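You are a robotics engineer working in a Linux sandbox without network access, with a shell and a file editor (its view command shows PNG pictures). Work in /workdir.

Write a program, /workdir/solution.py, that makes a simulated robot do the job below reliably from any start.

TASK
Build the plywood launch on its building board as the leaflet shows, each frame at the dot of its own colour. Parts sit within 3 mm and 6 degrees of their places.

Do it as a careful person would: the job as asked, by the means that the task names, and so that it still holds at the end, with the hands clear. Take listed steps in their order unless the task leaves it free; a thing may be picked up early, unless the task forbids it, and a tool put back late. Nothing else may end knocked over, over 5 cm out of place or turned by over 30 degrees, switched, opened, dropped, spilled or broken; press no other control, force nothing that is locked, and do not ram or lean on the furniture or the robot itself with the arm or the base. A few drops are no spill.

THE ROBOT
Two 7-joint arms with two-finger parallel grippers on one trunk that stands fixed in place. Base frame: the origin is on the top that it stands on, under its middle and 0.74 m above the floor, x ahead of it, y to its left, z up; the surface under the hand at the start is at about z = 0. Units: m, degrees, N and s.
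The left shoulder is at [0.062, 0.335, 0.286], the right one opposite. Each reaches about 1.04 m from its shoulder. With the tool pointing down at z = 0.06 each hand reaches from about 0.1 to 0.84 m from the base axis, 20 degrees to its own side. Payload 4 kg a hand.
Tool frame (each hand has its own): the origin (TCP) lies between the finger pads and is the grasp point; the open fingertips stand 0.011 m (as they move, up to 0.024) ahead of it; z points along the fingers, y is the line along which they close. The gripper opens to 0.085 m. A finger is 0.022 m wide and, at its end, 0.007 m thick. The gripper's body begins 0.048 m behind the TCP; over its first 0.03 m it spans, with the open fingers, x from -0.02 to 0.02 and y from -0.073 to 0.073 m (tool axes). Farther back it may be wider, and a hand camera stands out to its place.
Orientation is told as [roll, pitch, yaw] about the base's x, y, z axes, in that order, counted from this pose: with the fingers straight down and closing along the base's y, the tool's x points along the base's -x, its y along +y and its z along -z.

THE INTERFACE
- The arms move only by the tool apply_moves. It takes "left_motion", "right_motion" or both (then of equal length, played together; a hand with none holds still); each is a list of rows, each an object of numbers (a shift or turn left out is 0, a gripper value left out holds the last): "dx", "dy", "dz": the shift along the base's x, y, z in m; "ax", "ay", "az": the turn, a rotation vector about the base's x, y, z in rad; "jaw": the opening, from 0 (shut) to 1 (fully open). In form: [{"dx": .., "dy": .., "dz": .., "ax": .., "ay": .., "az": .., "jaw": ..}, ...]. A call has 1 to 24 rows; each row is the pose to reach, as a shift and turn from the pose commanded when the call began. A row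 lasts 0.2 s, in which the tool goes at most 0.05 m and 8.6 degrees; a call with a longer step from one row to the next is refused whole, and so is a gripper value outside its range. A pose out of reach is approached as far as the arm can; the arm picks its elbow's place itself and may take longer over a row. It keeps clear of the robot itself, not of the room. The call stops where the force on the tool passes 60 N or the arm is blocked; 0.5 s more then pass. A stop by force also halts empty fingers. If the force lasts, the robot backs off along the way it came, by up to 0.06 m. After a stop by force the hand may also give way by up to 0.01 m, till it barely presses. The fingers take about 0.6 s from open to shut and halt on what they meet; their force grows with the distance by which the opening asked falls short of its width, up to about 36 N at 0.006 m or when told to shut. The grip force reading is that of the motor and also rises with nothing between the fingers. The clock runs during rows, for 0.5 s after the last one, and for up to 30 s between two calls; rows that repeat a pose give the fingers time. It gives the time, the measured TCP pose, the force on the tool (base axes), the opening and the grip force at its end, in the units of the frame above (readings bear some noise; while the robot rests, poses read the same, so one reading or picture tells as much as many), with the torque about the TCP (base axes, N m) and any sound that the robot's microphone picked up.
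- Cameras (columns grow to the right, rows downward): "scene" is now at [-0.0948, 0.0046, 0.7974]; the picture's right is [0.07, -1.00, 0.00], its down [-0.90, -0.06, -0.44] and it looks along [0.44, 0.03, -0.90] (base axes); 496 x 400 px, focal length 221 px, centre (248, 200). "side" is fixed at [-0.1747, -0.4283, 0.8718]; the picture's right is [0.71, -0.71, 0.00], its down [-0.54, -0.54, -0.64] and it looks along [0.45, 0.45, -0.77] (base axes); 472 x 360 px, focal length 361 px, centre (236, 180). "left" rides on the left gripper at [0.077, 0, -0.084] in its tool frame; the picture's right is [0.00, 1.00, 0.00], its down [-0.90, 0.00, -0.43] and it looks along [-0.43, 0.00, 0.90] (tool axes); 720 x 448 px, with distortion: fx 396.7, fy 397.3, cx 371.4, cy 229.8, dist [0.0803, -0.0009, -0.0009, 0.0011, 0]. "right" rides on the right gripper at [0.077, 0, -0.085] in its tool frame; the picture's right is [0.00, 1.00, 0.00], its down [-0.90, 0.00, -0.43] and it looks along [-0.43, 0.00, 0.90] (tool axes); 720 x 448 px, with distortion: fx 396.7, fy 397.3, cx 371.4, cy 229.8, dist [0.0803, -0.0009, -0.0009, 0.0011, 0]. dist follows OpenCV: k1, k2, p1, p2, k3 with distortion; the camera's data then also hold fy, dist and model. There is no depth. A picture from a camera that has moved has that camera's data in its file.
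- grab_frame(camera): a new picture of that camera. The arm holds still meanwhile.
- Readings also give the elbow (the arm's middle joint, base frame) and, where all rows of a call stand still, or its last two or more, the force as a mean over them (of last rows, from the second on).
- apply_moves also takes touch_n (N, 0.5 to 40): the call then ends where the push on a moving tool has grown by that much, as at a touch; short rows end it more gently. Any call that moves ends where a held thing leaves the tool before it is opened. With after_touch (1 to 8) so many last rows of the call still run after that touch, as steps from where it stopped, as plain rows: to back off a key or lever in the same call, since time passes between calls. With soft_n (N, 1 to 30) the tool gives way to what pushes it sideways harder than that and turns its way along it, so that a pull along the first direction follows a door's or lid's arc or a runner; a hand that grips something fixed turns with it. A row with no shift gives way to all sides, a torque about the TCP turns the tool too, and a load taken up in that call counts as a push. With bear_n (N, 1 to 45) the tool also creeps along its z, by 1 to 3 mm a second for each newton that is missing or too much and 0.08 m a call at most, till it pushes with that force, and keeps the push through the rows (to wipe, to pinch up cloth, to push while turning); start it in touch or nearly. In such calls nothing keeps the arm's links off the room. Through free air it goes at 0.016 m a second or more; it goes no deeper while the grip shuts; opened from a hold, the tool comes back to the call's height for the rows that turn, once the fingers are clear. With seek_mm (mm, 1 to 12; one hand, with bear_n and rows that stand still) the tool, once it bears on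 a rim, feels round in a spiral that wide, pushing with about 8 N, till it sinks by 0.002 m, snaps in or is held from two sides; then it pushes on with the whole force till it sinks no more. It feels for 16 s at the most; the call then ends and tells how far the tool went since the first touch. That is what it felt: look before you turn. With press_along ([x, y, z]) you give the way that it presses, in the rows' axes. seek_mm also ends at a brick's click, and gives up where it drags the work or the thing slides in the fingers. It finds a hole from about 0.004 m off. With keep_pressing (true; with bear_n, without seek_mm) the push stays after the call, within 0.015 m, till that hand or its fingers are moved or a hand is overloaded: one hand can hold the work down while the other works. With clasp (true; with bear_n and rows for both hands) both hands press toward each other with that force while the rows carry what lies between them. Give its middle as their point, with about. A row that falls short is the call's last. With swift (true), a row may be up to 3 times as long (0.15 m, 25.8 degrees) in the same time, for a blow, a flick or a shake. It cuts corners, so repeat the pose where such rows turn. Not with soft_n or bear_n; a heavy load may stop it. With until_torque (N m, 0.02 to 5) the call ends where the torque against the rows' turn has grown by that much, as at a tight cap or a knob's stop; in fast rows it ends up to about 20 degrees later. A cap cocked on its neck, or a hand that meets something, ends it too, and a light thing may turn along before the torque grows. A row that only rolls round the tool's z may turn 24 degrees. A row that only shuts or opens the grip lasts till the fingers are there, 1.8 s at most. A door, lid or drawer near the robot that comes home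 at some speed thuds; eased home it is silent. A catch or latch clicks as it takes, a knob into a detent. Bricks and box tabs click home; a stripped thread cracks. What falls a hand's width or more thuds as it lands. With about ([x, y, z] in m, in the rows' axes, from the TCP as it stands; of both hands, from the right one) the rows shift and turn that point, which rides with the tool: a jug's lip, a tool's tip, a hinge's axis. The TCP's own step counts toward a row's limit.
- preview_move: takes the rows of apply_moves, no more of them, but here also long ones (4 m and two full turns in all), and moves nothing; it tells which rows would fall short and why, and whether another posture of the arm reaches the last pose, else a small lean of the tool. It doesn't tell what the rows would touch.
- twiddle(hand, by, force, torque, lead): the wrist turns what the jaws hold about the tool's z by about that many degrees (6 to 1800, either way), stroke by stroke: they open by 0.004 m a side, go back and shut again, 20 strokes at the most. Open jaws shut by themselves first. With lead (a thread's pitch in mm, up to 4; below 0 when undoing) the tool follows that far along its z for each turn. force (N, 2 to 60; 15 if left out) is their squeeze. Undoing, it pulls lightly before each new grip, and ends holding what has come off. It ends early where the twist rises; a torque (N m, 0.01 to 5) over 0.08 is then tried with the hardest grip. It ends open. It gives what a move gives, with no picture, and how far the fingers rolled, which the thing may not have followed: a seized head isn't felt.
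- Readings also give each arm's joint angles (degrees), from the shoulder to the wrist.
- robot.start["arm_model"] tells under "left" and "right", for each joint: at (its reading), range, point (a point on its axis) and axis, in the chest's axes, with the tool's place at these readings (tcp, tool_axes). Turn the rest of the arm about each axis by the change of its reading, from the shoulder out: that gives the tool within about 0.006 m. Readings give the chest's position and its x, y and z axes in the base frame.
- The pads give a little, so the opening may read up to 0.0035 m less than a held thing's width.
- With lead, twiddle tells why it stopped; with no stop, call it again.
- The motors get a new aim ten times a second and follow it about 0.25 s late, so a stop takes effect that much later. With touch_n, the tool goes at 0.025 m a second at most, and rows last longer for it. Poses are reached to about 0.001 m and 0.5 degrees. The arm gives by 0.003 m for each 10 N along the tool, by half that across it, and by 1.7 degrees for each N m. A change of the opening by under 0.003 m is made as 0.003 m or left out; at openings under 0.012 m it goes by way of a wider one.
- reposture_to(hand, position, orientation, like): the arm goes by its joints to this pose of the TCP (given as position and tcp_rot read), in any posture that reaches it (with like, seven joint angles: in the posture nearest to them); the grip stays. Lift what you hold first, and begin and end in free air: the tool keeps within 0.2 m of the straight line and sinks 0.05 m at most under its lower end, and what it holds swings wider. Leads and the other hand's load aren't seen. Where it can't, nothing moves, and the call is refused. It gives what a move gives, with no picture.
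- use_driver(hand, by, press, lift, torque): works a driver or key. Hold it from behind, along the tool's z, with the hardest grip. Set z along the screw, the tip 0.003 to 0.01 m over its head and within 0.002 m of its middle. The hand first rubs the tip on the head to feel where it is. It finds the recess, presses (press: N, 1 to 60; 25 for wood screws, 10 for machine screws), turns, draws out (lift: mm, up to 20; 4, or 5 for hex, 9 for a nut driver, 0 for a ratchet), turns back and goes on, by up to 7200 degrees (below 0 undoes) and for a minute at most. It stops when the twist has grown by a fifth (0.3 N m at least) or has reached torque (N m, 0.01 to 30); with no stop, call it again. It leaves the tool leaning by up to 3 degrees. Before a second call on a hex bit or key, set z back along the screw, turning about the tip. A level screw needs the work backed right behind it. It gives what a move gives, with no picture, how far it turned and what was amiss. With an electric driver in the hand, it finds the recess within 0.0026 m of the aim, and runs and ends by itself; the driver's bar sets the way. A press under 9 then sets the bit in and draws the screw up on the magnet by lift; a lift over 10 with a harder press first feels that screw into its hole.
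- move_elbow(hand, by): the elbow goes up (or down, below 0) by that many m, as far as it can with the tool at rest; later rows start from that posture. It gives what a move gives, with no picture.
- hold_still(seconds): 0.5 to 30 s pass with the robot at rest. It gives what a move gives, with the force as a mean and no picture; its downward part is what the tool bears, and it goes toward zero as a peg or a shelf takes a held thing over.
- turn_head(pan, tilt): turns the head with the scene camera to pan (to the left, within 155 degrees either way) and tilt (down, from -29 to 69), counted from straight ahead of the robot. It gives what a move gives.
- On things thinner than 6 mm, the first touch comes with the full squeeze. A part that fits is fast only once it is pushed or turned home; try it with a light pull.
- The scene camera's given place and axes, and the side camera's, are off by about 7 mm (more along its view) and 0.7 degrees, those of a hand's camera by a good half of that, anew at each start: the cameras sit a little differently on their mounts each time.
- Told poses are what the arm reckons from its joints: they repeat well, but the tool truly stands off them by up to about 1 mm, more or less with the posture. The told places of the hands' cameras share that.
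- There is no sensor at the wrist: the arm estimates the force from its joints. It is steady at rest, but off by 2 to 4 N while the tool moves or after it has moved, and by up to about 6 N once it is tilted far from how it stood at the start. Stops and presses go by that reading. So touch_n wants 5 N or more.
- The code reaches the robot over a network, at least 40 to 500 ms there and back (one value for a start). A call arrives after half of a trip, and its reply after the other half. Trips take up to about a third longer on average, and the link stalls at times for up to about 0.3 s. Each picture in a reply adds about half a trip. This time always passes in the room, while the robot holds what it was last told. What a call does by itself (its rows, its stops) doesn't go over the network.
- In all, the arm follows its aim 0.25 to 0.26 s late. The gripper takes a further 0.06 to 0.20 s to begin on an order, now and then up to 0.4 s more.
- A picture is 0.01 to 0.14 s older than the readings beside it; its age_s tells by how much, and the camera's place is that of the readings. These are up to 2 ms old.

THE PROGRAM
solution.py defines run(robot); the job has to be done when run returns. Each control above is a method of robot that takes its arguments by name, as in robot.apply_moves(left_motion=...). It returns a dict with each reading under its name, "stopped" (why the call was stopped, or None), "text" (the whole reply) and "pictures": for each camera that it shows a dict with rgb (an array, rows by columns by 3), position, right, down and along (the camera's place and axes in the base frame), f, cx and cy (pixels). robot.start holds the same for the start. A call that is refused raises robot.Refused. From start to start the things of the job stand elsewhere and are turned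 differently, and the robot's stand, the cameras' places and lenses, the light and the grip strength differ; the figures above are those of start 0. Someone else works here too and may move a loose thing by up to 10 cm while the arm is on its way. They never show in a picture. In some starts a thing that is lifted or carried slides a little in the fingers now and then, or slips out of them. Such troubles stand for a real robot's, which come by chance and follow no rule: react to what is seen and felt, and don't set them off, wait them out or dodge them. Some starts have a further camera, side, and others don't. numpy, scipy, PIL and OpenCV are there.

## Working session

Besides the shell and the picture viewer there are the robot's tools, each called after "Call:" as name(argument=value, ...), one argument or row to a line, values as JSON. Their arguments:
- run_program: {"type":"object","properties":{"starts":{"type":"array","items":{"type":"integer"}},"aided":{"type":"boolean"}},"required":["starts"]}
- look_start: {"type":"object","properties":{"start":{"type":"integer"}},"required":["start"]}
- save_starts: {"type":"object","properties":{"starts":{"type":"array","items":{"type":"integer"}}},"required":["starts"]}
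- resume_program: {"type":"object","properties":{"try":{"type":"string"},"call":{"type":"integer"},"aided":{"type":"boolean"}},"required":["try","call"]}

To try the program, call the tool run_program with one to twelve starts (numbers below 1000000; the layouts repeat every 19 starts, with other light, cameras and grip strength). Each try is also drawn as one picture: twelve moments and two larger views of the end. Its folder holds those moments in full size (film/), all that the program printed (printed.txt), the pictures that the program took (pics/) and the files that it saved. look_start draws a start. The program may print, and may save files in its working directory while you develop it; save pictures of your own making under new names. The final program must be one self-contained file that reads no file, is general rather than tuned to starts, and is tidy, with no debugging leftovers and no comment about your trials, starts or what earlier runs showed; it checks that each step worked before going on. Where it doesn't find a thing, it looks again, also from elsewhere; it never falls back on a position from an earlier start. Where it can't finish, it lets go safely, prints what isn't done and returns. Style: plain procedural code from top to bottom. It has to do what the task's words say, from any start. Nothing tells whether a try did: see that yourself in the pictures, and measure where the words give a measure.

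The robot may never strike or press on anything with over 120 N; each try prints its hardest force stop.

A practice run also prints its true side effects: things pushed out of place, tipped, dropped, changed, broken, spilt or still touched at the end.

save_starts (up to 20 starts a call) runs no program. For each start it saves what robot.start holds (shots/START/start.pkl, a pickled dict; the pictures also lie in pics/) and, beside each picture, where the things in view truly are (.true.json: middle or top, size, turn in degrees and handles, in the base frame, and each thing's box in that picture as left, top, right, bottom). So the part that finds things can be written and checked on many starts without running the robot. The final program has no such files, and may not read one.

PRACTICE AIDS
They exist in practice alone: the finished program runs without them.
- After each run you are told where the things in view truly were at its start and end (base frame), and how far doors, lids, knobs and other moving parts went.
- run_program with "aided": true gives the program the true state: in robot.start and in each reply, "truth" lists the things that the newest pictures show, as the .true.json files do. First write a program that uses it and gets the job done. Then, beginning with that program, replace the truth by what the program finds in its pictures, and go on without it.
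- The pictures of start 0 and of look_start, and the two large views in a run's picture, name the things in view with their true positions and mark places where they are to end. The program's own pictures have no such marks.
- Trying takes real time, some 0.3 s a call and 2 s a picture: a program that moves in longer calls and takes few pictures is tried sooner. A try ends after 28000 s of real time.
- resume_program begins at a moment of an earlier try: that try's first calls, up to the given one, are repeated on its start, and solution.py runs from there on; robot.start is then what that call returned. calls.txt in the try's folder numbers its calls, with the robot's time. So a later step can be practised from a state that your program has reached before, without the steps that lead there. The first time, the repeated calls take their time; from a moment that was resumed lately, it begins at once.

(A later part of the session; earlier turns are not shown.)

```bash
cd /workdir; cat p8_pick.py
```

```text
# ---------------------------------------------------------------- choosing a grip

HOVER = 0.06


def usual_grips(kind):
    """(Cost, the tool's pose in the part's frame, width) of the best ways to grip a part that stands upright."""
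    for x, y, z, yaw, width, cost in GRIPS[kind]:
        for turned in range(0, 360, 30) if yaw is None else (yaw, yaw + 180):
            for lean in (0, 15, -15, 30, -30, 45, -45):
                sine = np.sin(np.radians(lean))
                tip = shift(x * MM, y * MM, z * MM + 0.011 * abs(sine)) @ turn("z", turned) @ shift(-0.008 * sine)
                yield cost, tip @ turn("y", lean) @ TOOL_DOWN @ shift(z=-fingertip(width * MM)), width * MM


def pinch_grips(kind, axis, low, high, taper=0.01):
    """The same for the ways to pinch a pair of faces, from any side; those that the pads cover well cost least."""
    skin, k, width = SHAPES[kind]["skin"], "xyz".index(axis), (high - low) * MM
    one, two = [skin[abs(skin[:, k] / MM - level) < 0.51 * taper] for level in (low + taper / 2, high - taper / 2)]
    if width > FULL_OPENING - 0.0079 or not len(two):
        return
    contact = one[cdist(np.delete(one, k, 1), np.delete(two, k, 1)).min(1) < 0.0035]
    across = pose(np.eye(3)[k] * (low + high) / 2 * MM) @ (turn("z", 90), np.eye(4), turn("x", 90))[k]
    spins = [turn("z", spin) for spin in range(0, 180, 20 if FITS[kind][0] == 0 and axis == "y" else 180)]
    for T in [across @ turn("y", angle) @ turn("z", flip) for angle in range(0, 360, 15) for flip in (0, 180)]:
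        u, _, v = carry(inv(T), contact).T
        lever = carry(inv(T), skin.mean(0))[[0, 2]]
        for offset in np.linspace(u.min() - 0.006, u.max() + 0.006, 11):
            strip = 0.011 - abs(u - offset)
            for tip in v[strip > 0].min(initial=1) + np.array([3.3, 4, 4.7, 6, 9, 14]) * MM:
                inside = np.minimum(strip, tip - v)
                if 0.0028 < inside.max() and tip < 1:
                    covered = np.c_[u, v][inside > 0]
                    cost = 2.2 + 0.008 / (inside.max() - 0.0016) + 0.01 / (length(np.ptp(covered, axis=0)) + 0.002) + 20 * length(covered.mean(0) - lever)
                    for spin in spins:
                        yield cost, spin @ T @ shift(offset, 0, tip - fingertip(width)), width


@functools.cache
def grips_of(kind):
    grips = list(usual_grips(kind)) + [grip for faces in PINCHES[kind] for grip in pinch_grips(kind, *faces)]
    return [np.array(column) for column in zip(*grips)]


def ranked_grips(kind, T, steepest, shuffle):
    """(Cost, grip, width) of the grips that come down on a part at this pose, cheapest first, the pinches somewhat shuffled."""
    costs, grips, widths = grips_of(kind)
    leans = 180 - tilt(T @ grips)
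    order = np.argsort(costs + leans / 30 + (costs > 2) * np.random.default_rng(0).uniform(0, shuffle, len(costs)))
    for k in order[leans[order] < steepest]:
        if bench_room(T @ grips[k], widths[k]) > 0.0012 and hand_room(grips[k], widths[k], SHAPES[kind]["skin"], 0) > -0.4 * MM:
            yield costs[k] + leans[k] / 30, grips[k], widths[k]


def jaw_room(tool, width, points):
    """The opening at which the fingers best pass a part of this width, and what its lack of room costs."""
    best, shut = (np.inf, None), hand_room(tool, width, points)
    for gap, cost in ((0.008, 0), (0.0055, 0.3), (0.004, 0.6), (0.0025, 1.4), (0.0016, 8)):
        if shut > 0.0003 and cost < best[0]:
            wide = min(width + 2 * gap, FULL_OPENING)
            room = min(hand_room(tool, wide, points), shut)
            if room > 0.0003:
                best = min(best, (cost + 500 * max(0.005 - room, 0) + 8 * (room < 0.0012), wide))
    return best[::-1]


def cloud_near(T, thing):
    """Points of all other things near a part at this pose. The board and the racks are lowered, as fingertips may graze them."""
    points = np.r_[cloud(cell["fixtures"]) - 0.002 * UP, cloud(known_things(thing))]
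    return points[length(points - T[:3, 3]) < 0.26]


def seat_of(thing):
    """Where a part is to go, as the part under it stands."""
    for host in cell["things"]:
        if host["kind"] == FITS[thing["kind"]][3] and host["home"]:
            return host["pose"] @ inv(host["seat"]) @ thing["seat"]
    return cell["board"] @ thing["seat"]


def plan_seat(hand, thing, in_hand, width):
    """The best way to put a part that is held so in its place: (cost, the part's pose, the opening to let go, posture)."""
    period, lean, best = FITS[thing["kind"]][0], 180 - tilt(in_hand), (np.inf, None, None, None)
    if lean > 55:
        return best
    seat, points = seat_of(thing), cloud_near(seat_of(thing), thing)
    for yaw in range(0, 360, period or 30):
        tool = seat @ turn("z", yaw) @ inv(in_hand)
        wide, cost = jaw_room(tool, width, points)
        cost += lean / 30
        if period == 0:  # The other hand's camera is to see a small, round part between the fingers.
            cost += 2 * (unit(shoulder(other(hand)) * [1, 1, 0] - seat[:3, 3]) @ tool[:3, 1]) ** 2
        if cost < best[0]:
            angles, strain = best_posture(hand, [shift(z=HOVER) @ tool, tool], load_with(wide, thing["kind"], in_hand), alone(hand))
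            if cost + strain < best[0]:
                best = (cost + strain, seat @ turn("z", yaw), wide, angles)
    return best


def seating_grips(thing):
    """(Cost, grip, width) of a choice of the grips that have room where the part is fitted."""
    seat, points, grips = seat_of(thing), cloud_near(seat_of(thing), thing), []
    for cost, grip, width in ranked_grips(thing["kind"], seat, 50, 4):
        tight = min(jaw_room(seat @ turn("z", yaw) @ grip, width, points)[1] for yaw in range(0, 360, FITS[thing["kind"]][0] or 180))
        if tight < np.inf:
            grips.append((cost + tight + (180 - tilt(grip)) / 30, grip, width))
        if len(grips) == 300:
            break
    return sorted(grips, key=lambda grip: grip[0])


def partners(grips, first, first_width, needed=0.003):
    """(Cost, grip, width) of those of the grips with which a second hand can come in and the first can then leave."""
    wider = 2 * HANDOVER_GAP
    for cost, grip, width in grips:
        stages = [(first, first_width, grip @ shift(z=-back), width + wider) for back in (0, 0.025, 0.06)]
        stages += [(grip, width, first @ shift(z=-back), first_width + wider) for back in (0, 0.025, 0.06)]
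        room = 0.008
        for a, a_width, b, b_width in stages + [(*stage[2:], *stage[:2]) for stage in stages]:
            if room > needed:
                room = hand_room(a, a_width, carry(b, hand_edges(round(b_width, 4))), room)
        if room > needed:
            yield cost + 400 * (0.008 - room), grip, width


def can_stand(kind, grip, width):
    """Whether a part that is gripped so can be stood upright on the mat."""
    return kind not in ("keel", "mast") and not kind.endswith("frame") and tilt(grip) > 130 and bench_room(grip, width) > 0.0012


def way_to(tool):
    """The tool's poses on the way in to a grip and up from it."""
    return [tool @ shift(z=-0.08), tool, shift(z=HOVER) @ tool, shift(z=HOVER + 0.03) @ tool]


def plan_grip(thing, to_seat):
    """The best (hand, grip, width, opening) to take a part; if to_seat, counting the way on to its place."""
    kind, points, best, spare = thing["kind"], cloud_near(thing["pose"], thing), (np.inf, None), 60
    second_grips = functools.cache(lambda: seating_grips(thing))
    _, usual, across = next(usual_grips(kind))
    has_place = functools.cache(lambda hand: bool(plan_aside(hand, kind, inv(usual), across, np.eye(4))))

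    def onward(hand, grip, width, limit):
        if not to_seat:
            return 10 * (not can_stand(kind, grip, width)) + 10 * (not has_place(hand))
        straight = plan_seat(hand, thing, inv(grip), width)[0]
        if straight < np.inf or limit < 6:
            return straight
        return 9 if can_stand(kind, grip, width) else 6 + next(partners(second_grips(), grip, width), [24])[0]

    for cost, grip, width in ranked_grips(kind, thing["pose"], 60, 2):
        if cost + 0.3 > best[0] or spare < 0:
            break
        tool = thing["pose"] @ grip
        wide, tight = jaw_room(tool, width, points)
        for hand in HANDS:
            total = cost + tight + thing["failed"].count((hand, round(heading(tool) / 30))) * 3
            if total < best[0]:
                total += best_posture(hand, way_to(tool), load_with(wide), alone(hand))[1]
            if total < best[0]:
                total += onward(hand, grip, width, best[0] - total)
                spare -= 1 if best[0] < 25 else 0.2
            if total < best[0]:
                best = (total, (hand, grip, width, wide))
    if best[1]:  # DEV
        note("grip", kind, best[1][0], "cost %.1f" % best[0], brief(best[1][1] @ TOOL_DOWN), "w %.1f %.1f" % (best[1][2] / MM, best[1][3] / MM))  # DEV
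    return best[1]


# ---------------------------------------------------------------- pushing a part into the open

def pushes(thing, own, points):
    """(Cost, bearing, offset from the middle, distance) of the pushes that a lying part can follow.

    Those cost least that leave it where the fingers have room to grip it, on level ground, far from the walls and the robot."""
    heights, centre, spread = relief(obstacles(thing), 0.002, 0), pose(own.mean(0)), own[:, :2].var(0).sum()
    about = np.concatenate([own[::len(own) // 60] + carry(turn("z", yaw), (gap, 0, 0)) for yaw in range(0, 360, 45) for gap in (0.008, 0.018)])
    sunk = (own[:, 2] < heights(own) - 0.002).sum()
    grips = list(itertools.islice(ranked_grips(thing["kind"], thing["pose"], 50, 4), 150))[::3]
    for bearing, part in itertools.product(range(0, 360, 20), (0, 0.2, -0.2, 0.4, -0.4)):
        ahead, across, _ = turn("z", bearing)[:3, :3].T
        aside = part * np.ptp(own @ across)
        for k, distance in enumerate(np.arange(0.004, 0.11, 0.004)):
            rate = distance / (spread + aside ** 2)
            moved = centre @ pose(rate * spread * ahead) @ turn("z", -np.degrees(rate * aside)) @ inv(centre)
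            if abs(rate * aside) > 0.8 or (own[:, 2] < heights(carry(moved, own)) - 0.002).sum() > 1.2 * sunk + 2:
                break
            if k in (1, 3, 6, 10, 15, 20, 26):
                near = carry(moved, about)
                walls = np.minimum(to_furniture(near), np.minimum(*[to_robot(near, hand, alone(hand)) for hand in HANDS]))
                rise = heights(near) - np.median(heights(carry(moved, own)))
                cramped = np.mean((rise > 0.002) + 0.2 * (rise < -0.002) + np.clip(1 - walls / 0.12, 0, 2))
                free = sum(hand_room(moved @ thing["pose"] @ grip, min(width + 0.008, FULL_OPENING), points, 0.002) > 0.0015 for _, grip, width in grips)
                yield 20 * cramped + 12 / (1 + free / 2) + 10 * distance + 4 * abs(part), bearing, aside, distance


def free_run(tool, points, ahead):
    """How far the shut hand can go from this pose in a direction before it meets one of the points."""
    sides = hand_boxes(0).reshape(-1, 3, 2) * MM
    crossings = (carry(inv(tool), points)[:, None, :, None] - sides) / (ahead @ tool[:3, :3] + 1e-9)[:, None]
    enter, leave = crossings.min(3).max(2), crossings.max(3).min(2)
    return enter[(enter < leave) & (leave > 0)].min(initial=1)


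def pushing_poses(own, points, bearing, aside):
    """(Cost, pose) at which the shut fingers can come down among the points, right behind a part, to push it on this bearing."""
    ahead, across, _ = turn("z", bearing)[:3, :3].T
    for lean, yaw in itertools.product((0, 25, -25, 45, -45), (0, 90, 180, 270)):
        tips = upright((own.mean(0) + aside * across - 0.3 * ahead) * [1, 1, 0], bearing + yaw, lean)
        corners = carry(tips, hand_corners(0))
        lowest = corners[corners[:, 2] < corners[:, 2].min() + 0.0005].mean(0)
        tips = pose(tips[:3, 3] * [1, 1, 0] - lowest + 0.005 * np.sign(aside) * across) @ tips
        for height in np.arange(own[:, 2].min() + 0.0005, own[:, 2].max() - 0.002, 0.004)[:8]:
            run, higher = [free_run(shift(z=height + rise) @ tips, own[::len(own) // 400 + 1], ahead) for rise in (0, 0.0025)]
            tool = pose(height * UP + (run - 0.003) * ahead) @ tips
            if higher < min(run + 0.012, 0.6) and hand_room(tool, 0, points) > 0.001 and free_run(tool @ shift(z=-0.06), own, tool[:3, 2]) > 0.06:
                yield abs(lean) / 20 + 100 * (height - own[:, 2].min()), tool
                break


def plan_push(thing):
    """The hand, its pose, its posture and the shift that best bring a part into the open; somewhat shuffled from try to try."""
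    points, own = cloud_near(thing["pose"], thing), carry(thing["pose"], SHAPES[thing["kind"]]["skin"])
    poses, random = functools.cache(lambda *line: list(pushing_poses(own, points, *line))), np.random.default_rng(len(thing["failed"]))
    best = (np.inf,)
    for cost, bearing, aside, distance in sorted((cost + random.uniform(0, 2), *rest) for cost, *rest in pushes(thing, own, points)):
        way = carry(turn("z", bearing), (distance + 0.003, 0, 0))
        for more, tool in poses(bearing, aside) if cost < best[0] else ():
            path = [tool @ shift(z=-0.06), tool, pose(way / 2) @ tool, pose(way) @ tool, pose(way) @ tool @ shift(z=-0.06)]
            if cost + more < best[0] and all(hand_room(T, 0, points) > 0.001 for T in path) and free_run(tool, points, unit(way)) > length(way):
                for hand in HANDS:
                    angles = best_posture(hand, path, load_with(0), alone(hand))[0]
                    if angles is not None:
                        best = (cost + more, hand, tool, angles, way)
                        DEV["push"] = (bearing, aside, distance)  # DEV
    return best[1:]


def push(thing, hand, tool, angles, way):
    """Pushes a part along with the shut fingers, gently."""
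    note("shove", thing["kind"], hand, brief(inv(cell["board"]) @ tool @ TOOL_DOWN), np.round(cell["board"][:3, :3].T @ way * 1e3))  # DEV
    park(other(hand))
    set_opening(hand, 0)
    travel(hand, tool @ shift(z=-0.06), angles)
    thing["failed"].append("pushed")
    lose_track(thing, pose(way) @ thing["pose"], True)
    if not move(hand, tool, 0.004, touch_n=10)["stopped"] or difference(tool_pose(hand), tool)[0] < 0.002:
        note("  touched", cell["reading"]["stopped"], brief(inv(tool) @ tool_pose(hand)), cell["reading"][hand + "_wrist_force"])  # DEV
        move(hand, pose(way) @ tool, 0.004, touch_n=14)
        note("  slid", cell["reading"]["stopped"], brief(inv(pose(way) @ tool) @ tool_pose(hand)), cell["reading"][hand + "_wrist_force"])  # DEV
        move(hand, pose(-0.002 * unit(way)) @ tool_pose(hand))
    move_freely(hand, tool_pose(hand) @ shift(z=-0.06), 0.01)


# ---------------------------------------------------------------- taking a part

def look_closely(hand, thing, views, part):
    """Adds a picture and gives the part's pose, fitted anew; it is Trouble if the part isn't where it was."""
    kind, screens, ranges = thing["kind"], obstacles(thing), part * thing["leeway"]
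    views.append(take_picture(hand))
    T, share = settle(kind, thing["pose"], views[-1:], screens, ranges)
    note("close", kind, round(share, 2), brief(inv(thing["pose"]) @ T), true_error(kind, T))  # DEV
    keep(views[-1], [(SHAPES[kind], T)], "close " + kind)  # DEV
    if share < 0.4:
        lose_track(thing, thing["pose"], thing["fallen"])
        raise Trouble(f"the {kind} isn't where it was")
    thing["pose"] = settle(kind, T, views, screens, ranges / 3)[0] if len(views) > 1 else T
    return thing["pose"]


def take(hand, kind, grip, width, wide, look):
    """Brings the open fingers in about a part, whose pose look() measures on the way, and shuts them on it."""
    depth = fingertip(width) - carry(inv(grip), SHAPES[kind]["points"])[:, 2].min()
    move_freely(hand, look(np.array([0.7, 1, 0.5, 1, 0.5, 1])) @ grip @ shift(z=-min(depth + 0.012, 0.05)))
    tool = look(0.4) @ grip
    move_freely(hand, tool @ shift(z=-min(depth + 0.004, 0.045)))
    for _ in range(3):
        if move(hand, tool, 0.005, touch_n=8)["stopped"] or difference(tool_pose(hand), tool)[0] < 0.0005:
            break
    note("down", cell["reading"]["stopped"], brief(inv(tool) @ tool_pose(hand)), cell["reading"][hand + "_wrist_force"])  # DEV
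    if difference(tool_pose(hand), tool)[0] > 0.0025:
        raise Trouble(f"the fingers met something on the way to the {kind}")
    set_opening(hand, 0)
    note("shut", cell["reading"][hand + "_opening"], cell["reading"][hand + "_gripper_force"], cell["reading"][hand + "_wrist_force"])  # DEV
    if not holds(hand, width):
        set_opening(hand, wide)
        raise Trouble(f"the fingers missed the {kind}")


def pick(thing, to_seat=True):
    """Takes a part and lifts it clear; gives the hand that holds it."""
    choice = plan_grip(thing, to_seat)
    hopeless = choice is None or (thing["fallen"] and "pushed" not in (["pushed"] + thing["failed"])[-2:])
    hopeless = hopeless or force_slide(thing)  # DEV
    pushing = hopeless and plan_push(thing)
    if pushing:
        push(thing, *pushing)
        raise Trouble(f"the {thing['kind']} lay badly and was pushed along")
    if choice is None:
        lose_track(thing, thing["pose"], True)
        raise Trouble(f"no hand can get at the {thing['kind']}")
    hand, grip, width, wide = choice
    park(other(hand))
    tool, views = thing["pose"] @ grip, list(thing["views"])
    thing["failed"].append((hand, round(heading(tool) / 30)))
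    set_opening(hand, wide)
    travel(hand, tool @ shift(z=-0.08), best_posture(hand, way_to(tool), load_with(wide))[0])
    try:
        take(hand, thing["kind"], grip, width, wide, lambda part: look_closely(hand, thing, views, part))
    except Trouble:
        move(hand, tool_pose(hand) @ shift(z=min(-0.08 - (inv(tool) @ tool_pose(hand))[2, 3], 0)))
        if thing["pose"] is not None:
            lose_track(thing, thing["pose"], True)
        raise
    thing.update({"width": width, "in hand": inv(grip), "pose": None})
    cell["held"][hand] = thing
    tool = tool_pose(hand)
    move(hand, shift(z=0.024) @ tool, 0.008)
    move_freely(hand, shift(z=HOVER) @ tool)
    thing["failed"].pop()
    return hand


def fit_in_hand(hand, views, leeway):
    """Sets right how the part lies in the hand; tells whether the views show it there."""
    thing, tool = cell["held"][hand], tool_pose(hand)
    model, pads = SHAPES[thing["kind"]], tool @ shift(z=fingertip(thing["width"]) - 0.008)

    def place(x):
        return pads @ nudge(x) @ inv(pads) @ tool @ thing["in hand"]

    swing = leeway / max(length(carry(inv(pads) @ held_pose(hand), model["points"])).max(), 0.04)
    x, share, count = fit([(view, model, place) for view in views], [leeway, 0.0015, leeway, 0.012, swing, 0.012],
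                          [leeway, 0.002, leeway, 0, swing, 0], obstacles())
    note("  held", np.round(x * 1e3, 1), round(share, 2), count, true_error(thing["kind"], place(x)))  # DEV
    for view in views:  # DEV
        keep(view, built() + [(model, place(x))], "held " + thing["kind"])  # DEV
    if share > 0.4:
        thing["in hand"] = inv(tool) @ place(x)
    return share > 0.4


def both_views():
    """A picture by each hand, in which the other hand may hide things."""
    views = [take_picture(hand) for hand in HANDS]
    for hand, view in zip(HANDS, views):
        view["screens"].append((hand_shape(opening(other(hand)), 15), tool_pose(other(hand))))
    return views


# ---------------------------------------------------------------- passing a part from hand to hand

HANDOVER_GAP = 0.005
HANDOVER_BACK = 0.13


def plan_meeting(hand, grip, width):
    """Where the hands best meet, low over the bench: the part's pose and the postures of the holding and the taking arm."""
    thing, taker, random = cell["held"][hand], other(hand), np.random.default_rng(0)
    grips = {hand: inv(thing["in hand"]), taker: grip}
    left, right = grips["left"][:3, 2], grips["right"][:3, 2]
    facing = Rotation.align_vectors([(0, -1, 0), -UP], unit(np.array([left - right, left + right + 0.01 * grip[:3, 0]])), weights=[10, 1])[0]
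    loads, heights, best = {hand: load_of(hand), taker: load_with(width + 2 * HANDOVER_GAP)}, skyline(), (np.inf,)
    for _ in range(80):
        turned = Rotation.from_rotvec(random.normal(0, [0.3, 0.6, 0.4]) * random.uniform(0.3, 1.3)) * facing
        place = np.array([random.uniform(0.3, 0.46), random.uniform(-0.3, 0.2), 0])
        T = pose(place, turned.as_matrix()) @ pose(-grip[:3, 3])
        riders = np.concatenate([carry(T @ grips[h] @ shift(z=-back), loads[h]) for h in HANDS for back in (0, HANDOVER_BACK)])
        for rise in (0.04, 0.08):
            goal = shift(z=(heights(riders) - riders[:, 2]).max() + rise) @ T
            cost = 8 * (goal @ grip)[2, 3] + 10 * heights(place)
            if cost + 0.6 < best[0] and to_furniture(riders + (goal - T)[:3, 3]).min() > 0.02:
                first, strain = best_posture(hand, [goal @ grips[hand], goal @ grips[hand] @ shift(z=-HANDOVER_BACK)], loads[hand], alone(hand))
                if cost + strain < best[0]:
                    second, more = best_posture(taker, [goal @ grip @ shift(z=-HANDOVER_BACK), goal @ grip], np.array([[0, 0, -0.2]]), [first])
                    if cost + strain + more < best[0] and arm_room(taker, second[None], loads[taker], [first])[0] > 0.01:
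                        best = (cost + strain + more, goal, first, second)
    return best[1:]


def hand_over(hand):
    """Passes the held part to the other hand, in a grip with which that one can fit it; tells whether there is such a grip."""
    thing, taker = cell["held"][hand], other(hand)
    options = itertools.islice(partners(seating_grips(thing), inv(thing["in hand"]), thing["width"]), 30)
    options = [(cost + plan_seat(taker, thing, inv(grip), width)[0], grip, width) for cost, grip, width in options]
    for cost, grip, width in sorted(options, key=lambda option: option[0])[:8]:
        meeting = plan_meeting(hand, grip, width) if cost < np.inf else ()
        if meeting:
            break
    else:
        return False

    def look(part):
        views = both_views()
        if not fit_in_hand(hand, views, 0.005 * np.max(part)) and not fit_in_hand(hand, views, 0.015):
            raise Trouble(f"the {thing['kind']} wasn't seen in the hand")
        if not any(partners([(0, grip, width)], inv(thing["in hand"]), thing["width"], 0.001)):
            raise Trouble(f"the {thing['kind']} has slid out of the other hand's reach")
        return held_pose(hand)

    T, first, second = meeting
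    note("meet", "%.1f" % cost, brief(grip @ TOOL_DOWN), width, brief(inv(cell["board"]) @ T), np.round(first), np.round(second))  # DEV
    wide, start, leaving = width + 2 * HANDOVER_GAP, T @ grip @ shift(z=-HANDOVER_BACK), taker
    park(taker)
    set_opening(taker, wide)
    travel(hand, T @ inv(thing["in hand"]), first)
    travel(taker, start, second)
    try:
        move_freely(taker, start @ shift(z=HANDOVER_BACK - 0.08))
        take(taker, thing["kind"], grip, width, wide, look)
        in_hand, loose, leaving = inv(tool_pose(taker)) @ held_pose(hand), thing["width"] + 2 * HANDOVER_GAP, hand
        thing.update({"width": width, "in hand": in_hand})
        cell["held"] = {taker: thing}
        set_opening(hand, loose)
    finally:
        move(leaving, tool_pose(leaving) @ shift(z=-0.03), 0.008)
        move(leaving, tool_pose(leaving) @ shift(z=-0.1 if leaving == hand else -0.04))
    park(hand)
    return True


# ---------------------------------------------------------------- putting a part aside

def over_board(thing):
    points = carry(inv(cell["board"]) @ thing["pose"], SHAPES[thing["kind"]]["points"])
    return (to_box(points, np.array([-0.03, -0.058, 0]), np.array([0.3, 0.058, 0.2])) < 0).any()


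def free_places(kind, rest):
    """(Cost, pose) at which a part, resting so, would be on the bare mat, those with room about them and in good reach first."""
    board, taken = cell["board"], np.ones((300, 300), np.uint8)
    taken[tuple((carry(inv(board), cloud(obstacles()))[:, :2] / 0.005 + 150).astype(int).clip(0, 299).T)] = 0
    room = cv2.distanceTransform(cv2.erode(taken, np.ones((2, 2))), cv2.DIST_L2, 5) * 0.005
    places = np.array([shift(x, y) @ turn("z", yaw) @ rest for x in np.arange(-0.36, 0.49, 0.03)
                       for y in np.arange(-0.15, 0.34, 0.03) for yaw in range(0, 360, 45)])
    points = part_points(kind, np.eye(4), 60) @ places[:, :3, :3].transpose(0, 2, 1) + places[:, None, :3, 3]
    spare = room[tuple(np.moveaxis((points[..., :2] / 0.005 + 150).astype(int).clip(0, 299), -1, 0))]
    points, places = carry(board, points), board @ places
    spare = functools.reduce(np.minimum, [spare, to_furniture(points) - 0.02] + [to_robot(points, hand) - 0.03 for hand in HANDS]).min(1)
    stretch = np.min([abs(length((points.mean(1) - shoulder(hand))[:, :2]) - 0.36) for hand in HANDS], 0)
    costs = 60 * np.maximum(0.05 - spare, 0) + 5 * stretch
    return [(costs[k], places[k]) for k in np.argsort(costs) if spare[k] > 0.012]


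def plan_aside(hand, kind, in_hand, width, rest):
    """The best place on the mat for a part that is held so: its pose there, the opening to let go, and the arm's posture."""
    points, best, places = cloud(obstacles()), (np.inf,), free_places(kind, rest)
    places = [(cost + 2 * length((T - tool_pose(hand))[:3, 3]), T) for cost, T in places if length(T[:3, 3] - shoulder(hand)) < 0.8]
    for cost, T in sorted(places, key=lambda place: place[0])[:500]:
        if cost + 0.5 < best[0]:
            tool = T @ inv(in_hand)
            wide, tight = jaw_room(tool, width, points)
            angles, strain = best_posture(hand, [shift(z=HOVER) @ tool, tool], load_with(width, kind, in_hand), alone(hand))
            if cost + tight + strain < best[0]:
                best = (cost + tight + strain, T, wide, angles)
    return best[1:]


def put_aside(hand):
    """Puts the held part on a free piece of the mat: upright where the grip allows, else as it hangs."""
    thing = cell["held"][hand]
    kind, in_hand, width = thing["kind"], thing["in hand"], thing["width"]
    park(other(hand))
    stood = can_stand(kind, inv(in_hand), width) and plan_aside(hand, kind, in_hand, width, np.eye(4))
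    place = stood or plan_aside(hand, kind, in_hand, width, shift(z=load_of(hand)[:, 2].max()) @ TOOL_DOWN @ in_hand)
    if not place:
        raise Trouble(f"there is no free place for the {kind}")
    T, wide, angles = place
    tool = T @ inv(in_hand)
    note("aside", kind, brief(inv(cell["board"]) @ T))  # DEV
    travel(hand, shift(z=HOVER) @ tool, angles)
    move_freely(hand, shift(z=0.012) @ tool)
    move(hand, shift(z=-0.005) @ tool, 0.001, touch_n=5)
    note("set down", cell["reading"]["stopped"], brief(inv(tool) @ tool_pose(hand)), cell["reading"][hand + "_wrist_force"])  # DEV
    note_pose(thing, T, leeway(kind))
    if thing["fallen"] or not stood:
        lose_track(thing, T, True)
    let_go(hand, wide)


def let_go(hand, wide):
    """Opens the fingers and takes the hand up."""
    del cell["held"][hand]
    set_opening(hand, wide)
    move_freely(hand, shift(z=HOVER) @ tool_pose(hand), 0.008)
```

```bash
cd /workdir; cat p9_place.py; cat p0_dev.py
```

```text
# ---------------------------------------------------------------- fitting a part

def built():
    """The board and the parts that are in their places, as (shape, pose)."""
    return [(SHAPES["board"], cell["board"])] + [(SHAPES[thing["kind"]], thing["pose"]) for thing in cell["things"] if thing["home"]]


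def watch(hand):
    """Brings the other hand to where its camera sees, from the side, the hovering part and its place below."""
    model, watcher, tool = SHAPES[cell["held"][hand]["kind"]], other(hand), shift(z=-HOVER) @ tool_pose(hand)
    T = tool @ cell["held"][hand]["in hand"]
    point = carry(T, model["points"].mean(0)) + 0.008 * UP
    screens, points = built() + [(hand_shape(opening(hand), 15), tool)], cloud(obstacles() + [(model, T), (model, held_pose(hand))])
    rivals = [joints(hand), reach(hand, [joints(hand)], tool)[0][0]]
    set_opening(watcher, FULL_OPENING)
    load, heights, options, ranked = load_of(watcher), skyline(), [], []
    for yaw in range(0, 360, 15):
        for distance, lean in ((0.23, -30), (0.27, -25), (0.32, -20)):
            goal = looking_at(point, distance, yaw, lean)
            eye = carry(goal @ CAMERA_MOUNT, (0, 0, 0))
            seen = 1 - hidden(eye, carry(T, model["points"][::5]), screens).mean()
            options.append((15 * distance + 2 * abs(unit(eye - point) @ tool[:3, 0]) - 2 * np.log(seen + 0.02), goal))
    for cost, goal in sorted(options, key=lambda option: option[0]):
        if (len(ranked) < 3 or cost + 0.4 < min(option[0] for option in ranked)) and to_robot(carry(goal, load), watcher, rivals).min() > 0.03:
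            angles, strain = best_posture(watcher, [goal], load, rivals, 0.03)
            if angles is not None and hand_room(goal, FULL_OPENING, points) > 0.025:
                ranked.append((cost + strain + 3 * (not way_is_clear(watcher, joints(watcher), angles, load, heights)), goal, angles))
    for cost, goal, angles in sorted(ranked, key=lambda option: option[0]):
        try:
            note("watch", brief(inv(cell["board"]) @ goal @ TOOL_DOWN), "%.1f" % cost)  # DEV
            return travel(watcher, goal, angles)
        except Blocked as trouble:
            note(trouble)  # DEV
            continue
    raise Trouble("the other hand has no place to watch from")


def boat_views(thing, T):
    """A picture by each hand, with the cameras' poses set right by what they show of the board and the boat."""
    views, boat, about = both_views(), merged(built()), pose(T[:3, 3])
    for view in views:
        x, share, count = fit([(view, boat, lambda x: about @ nudge(x) @ inv(about))], [0.0015] * 3 + [0.004] * 3,
                              [0.003, 0.003, 0.0015, 0, 0, 0], [(SHAPES[thing["kind"]], T)])
        view["pose"] = about @ inv(nudge(x)) @ inv(about) @ view["pose"]
        note("  view", view["camera"], np.round(x * 1e3, 1), round(share, 2), count)  # DEV
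    for host in cell["things"]:
        if host["kind"] == FITS[thing["kind"]][3]:
            host["pose"] = refit(host, views, [(SHAPES[thing["kind"]], T)], 0)[0]
    return views


def refit(thing, views, screens, ranges):
    """The pose of a part that stands on the boat, fitted anew, and the share of its edges that the views show."""
    def place(x):
        return thing["pose"] @ nudge(x)

    spreads = [0.001, 0.001, 0.001, 0.01, 0.01, 0.02 if FITS[thing["kind"]][0] else 1e-6]
    x, share, _ = fit([(view, SHAPES[thing["kind"]], place) for view in views], spreads,
                      [ranges] * 3 + [0] * 3 if ranges else None, obstacles(thing) + screens)
    return place(x), share


def measure(hand, leeway):
    """Sets right how the part lies in the hand, from new pictures; tells whether they show it there."""
    return fit_in_hand(hand, boat_views(cell["held"][hand], held_pose(hand)), leeway)


def aim(hand, seat):
    """The tool's pose that puts the held part at the seat."""
    thing, T = cell["held"][hand], held_pose(hand)
    if FITS[thing["kind"]][0] == 0:
        seat = seat @ turn("z", heading(inv(seat) @ T))
    return seat @ inv(thing["in hand"])


def sits_home(thing):
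    """Whether a part's pose is that of its place."""
    off, period = inv(seat_of(thing)) @ thing["pose"], FITS[thing["kind"]][0]
    twist = abs((heading(off) + period / 2) % period - period / 2) if period else 0
    return length(off[:3, 3]) < 0.0026 and max(tilt(off), twist) < 5


def insert(hand):
    """Fits the held part in its place, lets go, and checks that it sits there."""
    thing = cell["held"][hand]
    kind, (_, clear, entry, _) = thing["kind"], FITS[thing["kind"]]
    _, seat, wide, angles = plan_seat(hand, thing, thing["in hand"], thing["width"])
    if seat is None:
        raise Trouble(f"the {kind} needs another grip")
    turned = inv(seat_of(thing)) @ seat
    travel(hand, shift(z=HOVER) @ seat @ inv(thing["in hand"]), angles)
    watch(hand)
    for attempt in range(4):
        if not measure(hand, 0.005) and not measure(hand, 0.015):
            raise Trouble(f"the {kind} wasn't seen in the hand")
        move_freely(hand, shift(z=(clear + 10) * MM) @ aim(hand, seat_of(thing) @ turned), 0.02)
        for _ in range(3):
            move_exactly(hand, shift(z=(entry + 3) * MM) @ aim(hand, seat_of(thing) @ turned))
            measure(hand, 0.002)
            miss = six_of(inv(aim(hand, seat_of(thing) @ turned) @ thing["in hand"]) @ held_pose(hand))
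            note(" miss", np.round(miss * 1e3, 1))  # DEV
            if length(miss[:2]) < 0.001 and length(miss[3:]) < 0.015:
                break
        move_exactly(hand, shift(z=(entry + 2) * MM) @ aim(hand, seat_of(thing) @ turned))
        goal = aim(hand, seat_of(thing) @ turned)
        move(hand, shift(z=-0.003) @ goal, 0.002, touch_n=10)
        note(" in", cell["reading"]["stopped"], brief(inv(goal @ thing["in hand"]) @ held_pose(hand)), cell["reading"][hand + "_wrist_force"])  # DEV
        measure(hand, 0.002)
        gap = (inv(seat_of(thing)) @ held_pose(hand))[2, 3]
        note(" gap %.1f" % (gap * 1e3))  # DEV
        if gap < np.clip(0.3 * entry, 2, 4) * MM:
            break
        move_freely(hand, shift(z=HOVER - gap) @ tool_pose(hand), 0.01)
    else:
        raise Trouble(f"the {kind} didn't go home")
    note_pose(thing, held_pose(hand), leeway(kind))
    let_go(hand, wide)
    views = boat_views(thing, thing["pose"])
    thing["pose"], share = refit(thing, views, [], 0.002)
    note(" done", kind, brief(inv(cell["board"] @ thing["seat"]) @ thing["pose"]), round(share, 2), true_error(kind, thing["pose"]))  # DEV
    for view in views:  # DEV
        keep(view, built() + [(SHAPES[kind], thing["pose"])], "done " + kind)  # DEV
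    thing["home"] = share > 0.5 and sits_home(thing)
    if not thing["home"]:
        lose_track(thing, thing["pose"], True)
        raise Trouble(f"the {kind} doesn't seem to sit in its place")
    park(other(hand))


# ---------------------------------------------------------------- the job

TRIES = 12


def build(thing):
    """One try at one part."""
    for hand in list(cell["held"]):
        put_aside(hand)
    for loose in cell["things"]:
        if loose["pose"] is None and (loose is thing or loose["last"] is not None):
            look_for(loose)
        if loose is not thing and not loose["home"] and loose["pose"] is not None and over_board(loose):
            put_aside(pick(loose, to_seat=False))
    thing["home"] = sits_home(thing)
    if thing["home"]:
        return
    if thing["kind"] == "wheelhouse" and thing["bow"] < 3:
        note_bow(thing, views_of(carry(thing["pose"], middle_of(SHAPES["wheelhouse"])), 0.25, (-15, 0, 15), 2))
    hand = pick(thing)
    maybe_drop(hand)  # DEV
    if plan_seat(hand, thing, thing["in hand"], thing["width"])[1] is None and hand_over(hand):
        hand = other(hand)
    insert(hand)


def attempt(times, step, *arguments):
    """Runs a step till it works out, so many times at most; tells whether it did."""
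    for _ in range(times):
        try:
            step(*arguments)
            return True
        except Trouble as trouble:
            print(trouble)
            note("TROUBLE", trouble)  # DEV
    return False


def clear_hands():
    """Puts down what is still held, if need be right where it is, and takes the hands away."""
    for hand in list(cell["held"]):
        if not attempt(1, put_aside, hand) and hand in cell["held"]:
            move(hand, shift(z=-0.4) @ tool_pose(hand), 0.005, touch_n=5)
            let_go(hand, opening(hand) + 0.01)
    for hand in HANDS:
        park(hand)


def run(robot):
    cell.update(robot=robot, start=robot.start, reading=robot.start, mount={}, mat={}, held={}, parked={}, fixtures=[], leaflets=[],
                things=[{"kind": kind, "seat": shift(x * MM, y * MM, z * MM), "pose": None, "last": None, "home": False,
                         "fallen": False, "failed": []} for kind, x, y, z in BUILD])
    if attempt(2, survey):
        for thing in cell["things"]:
            checkpoint(thing)  # DEV
            if not thing["home"] and not attempt(TRIES, build, thing):
                if skip(thing):  # DEV
                    continue  # DEV
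                break
        attempt(3, clear_hands)
    missing = [thing["kind"] for thing in cell["things"] if not thing["home"]]
    print("Not fitted: " + ", ".join(missing) if missing else "The launch is built.")


# ---------------------------------------------------------------- development aids
import pickle as _pickle, time as _time, os as _os, base64 as _b64
import warnings as _w; _w.simplefilter("ignore", UserWarning)
np.set_printoptions(suppress=True, linewidth=200)
DEV = {"calls": 0, "kept": [], "truth": None, "until": None, "state": None, "lines": [], "t0": _time.time()}
_KIND = {'plywood keel': 'keel', 'ballast saddle': 'saddle', 'deck stringer': 'stringer', 'wheelhouse roof': 'roof', 'ship funnel': 'funnel', 'deck bollard': 'bollard', 'wooden mast': 'mast'}


class Counted:
    def __init__(self, robot):
        self.robot, self.Refused = robot, robot.Refused

    def __getattr__(self, name):
        def call(**k):
            DEV["calls"] += 1
            r = getattr(self.robot, name)(**k)
            DEV["pics"] = DEV.get("pics", 0) + (name == "grab_frame")
            if r.get("truth"):
                DEV["truth"] = r["truth"]
            return r
        return call


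def note(*a):
    DEV["lines"].append("%4d %4.0f " % (DEV["calls"], cell["reading"]["t"]) + " ".join(x[:18] if str(x).startswith("stopped in") else str(x) for x in a))
    open("notes.txt", "a").write(DEV["lines"][-1] + "\n")
    if a and a[0] in ("TROUBLE", "grip", "meet"):
        _pickle.dump((DEV["calls"], state()), open("st_%d.pkl" % DEV["calls"], "wb"))


def brief(T):
    return "[%.1f %.1f %.1f | %.1f %.1f %.1f]" % (*T[:3, 3] * 1e3, *Rotation.from_matrix(T[:3, :3]).as_euler("xyz", degrees=True))


def true_error(kind, T):
    t = DEV["truth"]
    if isinstance(t, dict):
        t = t.get("things", [x for v in t.values() if isinstance(v, list) for x in v])
    c = [x for x in t or [] if isinstance(x, dict) and _KIND.get(x["name"], x["name"].replace(" dot", "")) == kind]
    if not c:
        return ""
    DEV.setdefault("sizes", {})[kind] = c[0]["size"]
    x = min(c, key=lambda x: np.linalg.norm(np.array(x["centre"]) - T[:3, 3]))
    return "true-est [%.1f %.1f %.1f | %.1f]" % (*(np.array([*x["centre"][:2], x["foot_top_z"][0]]) - T[:3, 3]) * 1e3, (x["yaw"] - heading(T) + 90) % 180 - 90)


def keep(view, things, name):
    names = {id(m): k for k, m in SHAPES.items()}
    DEV["kept"].append({"name": name, "call": DEV["calls"], "view": {k: view[k] for k in ("camera", "told", "pose", "K", "dist", "tool", "opening")},
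                        "n": view["n"], "things": [(names[id(m)], T) for m, T in things],
                        "hands": {h: (opening(h), tool_pose(h)) for h in HANDS}})


class Enough(Exception):
    pass


def state():
    names = {id(m): k for k, m in SHAPES.items()}
    s = {k: v for k, v in cell.items() if k not in ("robot", "reading")}
    s["start"] = {k: v for k, v in cell["start"].items() if k not in ("pictures", "truth")}
    s["fixtures"] = [(names[id(m)], T) for m, T in cell["fixtures"]]
    s["things"] = [{**t, "views": []} for t in cell["things"]]
    s["held"] = {h: s["things"][[u is t for u in cell["things"]].index(True)] for h, t in cell["held"].items()}
    s["now"] = {k: v for k, v in cell["reading"].items() if k not in ("pictures", "truth")}
    return s


def checkpoint(thing):
    k = [t is thing for t in cell["things"]].index(True)
    if not thing["home"]:
        _pickle.dump((DEV["calls"], state()), open("state_%d.pkl" % k, "wb"))
        note("=== part", k, thing["kind"], "call", DEV["calls"], "real %.0f" % (_time.time() - DEV["t0"]))
    if DEV["until"] is not None and k >= DEV["until"]:
        raise Enough("enough")


def resumed():
    if not isinstance(cell["robot"], Counted):
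        cell["robot"] = Counted(cell["robot"])
    if DEV["state"] is None:
        return False
    DEV["calls"], s = _pickle.loads(_b64.b64decode(DEV["state"]))
    cell.update(s)
    cell["fixtures"] = [(SHAPES[k], T) for k, T in s["fixtures"]]
    for thing, (kind, x, y, z) in zip(cell["things"], BUILD):
        thing["seat"] = shift(x * MM, y * MM, z * MM)
    return True


def dump_views(thing, views, middle, reach, T=None):
    DEV["dumps"] = DEV.get("dumps", 0) + 1
    k = [t is thing for t in cell["things"]].index(True)
    out = [{a: b for a, b in v.items() if a not in ("slopes", "tints", "screens")} for v in views]
    out = [{a: b for a, b in v.items() if a not in ("rgb", "blocked")} | {"blocked": np.packbits(v["blocked"])} for v in out]
    _pickle.dump((k, state(), out, DEV["truth"], middle, reach, T), open("lost_%d.pkl" % DEV["dumps"], "wb"))
    note("dump", DEV["dumps"])


def skip(thing):
    if not DEV.get("drop") or thing["kind"] in ("keel", "aft deck", "fore deck", "wheelhouse", "roof"):
        return False
    note("SKIP", thing["kind"])
    if thing["pose"] is not None and over_board(thing):
        return False
    thing["last"] = None
    return True


def force_slide(thing):
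    if DEV.get("slide") and thing["fallen"] and not thing.get("slid"):
        thing["slid"] = True
        if DEV.setdefault("random", np.random.default_rng(0)).uniform() < DEV["slide"]:
            note("FORCED push")
            return True


def maybe_drop(hand):
    thing = cell["held"][hand]
    random = DEV.setdefault("random", np.random.default_rng(int(abs(cell["start"]["pictures"]["scene"]["position"][0]) * 1e6) + DEV.get("seed", 0)))
    if thing.get("dropped", 0) >= DEV.get("again", 1) or not any(k in thing["kind"] for k in DEV.get("kinds", [""])):
        return
    thing["dropped"] = thing.get("dropped", 0) + 1
    if random.uniform() > DEV.get("drop", 0):
        return
    seat = plan_seat(hand, thing, thing["in hand"], thing["width"])[1]
    if seat is None:
        return
    a, b, f = tool_pose(hand), shift(z=HOVER) @ seat @ inv(thing["in hand"]), np.clip(random.uniform(-0.2, 1.1), 0, 1)
    goal = pose(a[:3, 3] + f * (b - a)[:3, 3], (a if f < 0.5 else b)[:3, :3]) @ nudge(np.r_[0, 0, 0, random.normal(0, [0.12, 0.12, 0.4])])
    if f > 0:
        riders = carry(goal, load_of(hand))
        goal = shift(z=max((skyline()(riders) - riders[:, 2]).max() + 0.022, 0)) @ goal
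        try:
            travel(hand, goal)
        except Blocked:
            pass
    note("DROP", thing["kind"], "%.2f" % f, brief(inv(cell["board"]) @ held_pose(hand)))
    set_opening(hand, min(thing["width"] + 0.012, FULL_OPENING))


def finish():
    note(DEV.get("sizes"))
    _pickle.dump((DEV.get("pics", 0), DEV["kept"]), open("kept.pkl", "wb"))
    _pickle.dump((DEV["calls"], state()), open("state_end.pkl", "wb"))
    print("t", cell["reading"]["t"], "calls", DEV["calls"], "real %.0f" % (_time.time() - DEV["t0"]))


plain_run, plain_survey = run, survey


def survey():
    if not resumed():
        plain_survey()
    if "experiment" in globals():
        experiment()
        raise Enough


def run(robot):
    global TRIES
    TRIES = DEV.get("tries", TRIES)
    try:
        plain_run(robot)
    except Enough:
        pass
    finally:
        finish()
```

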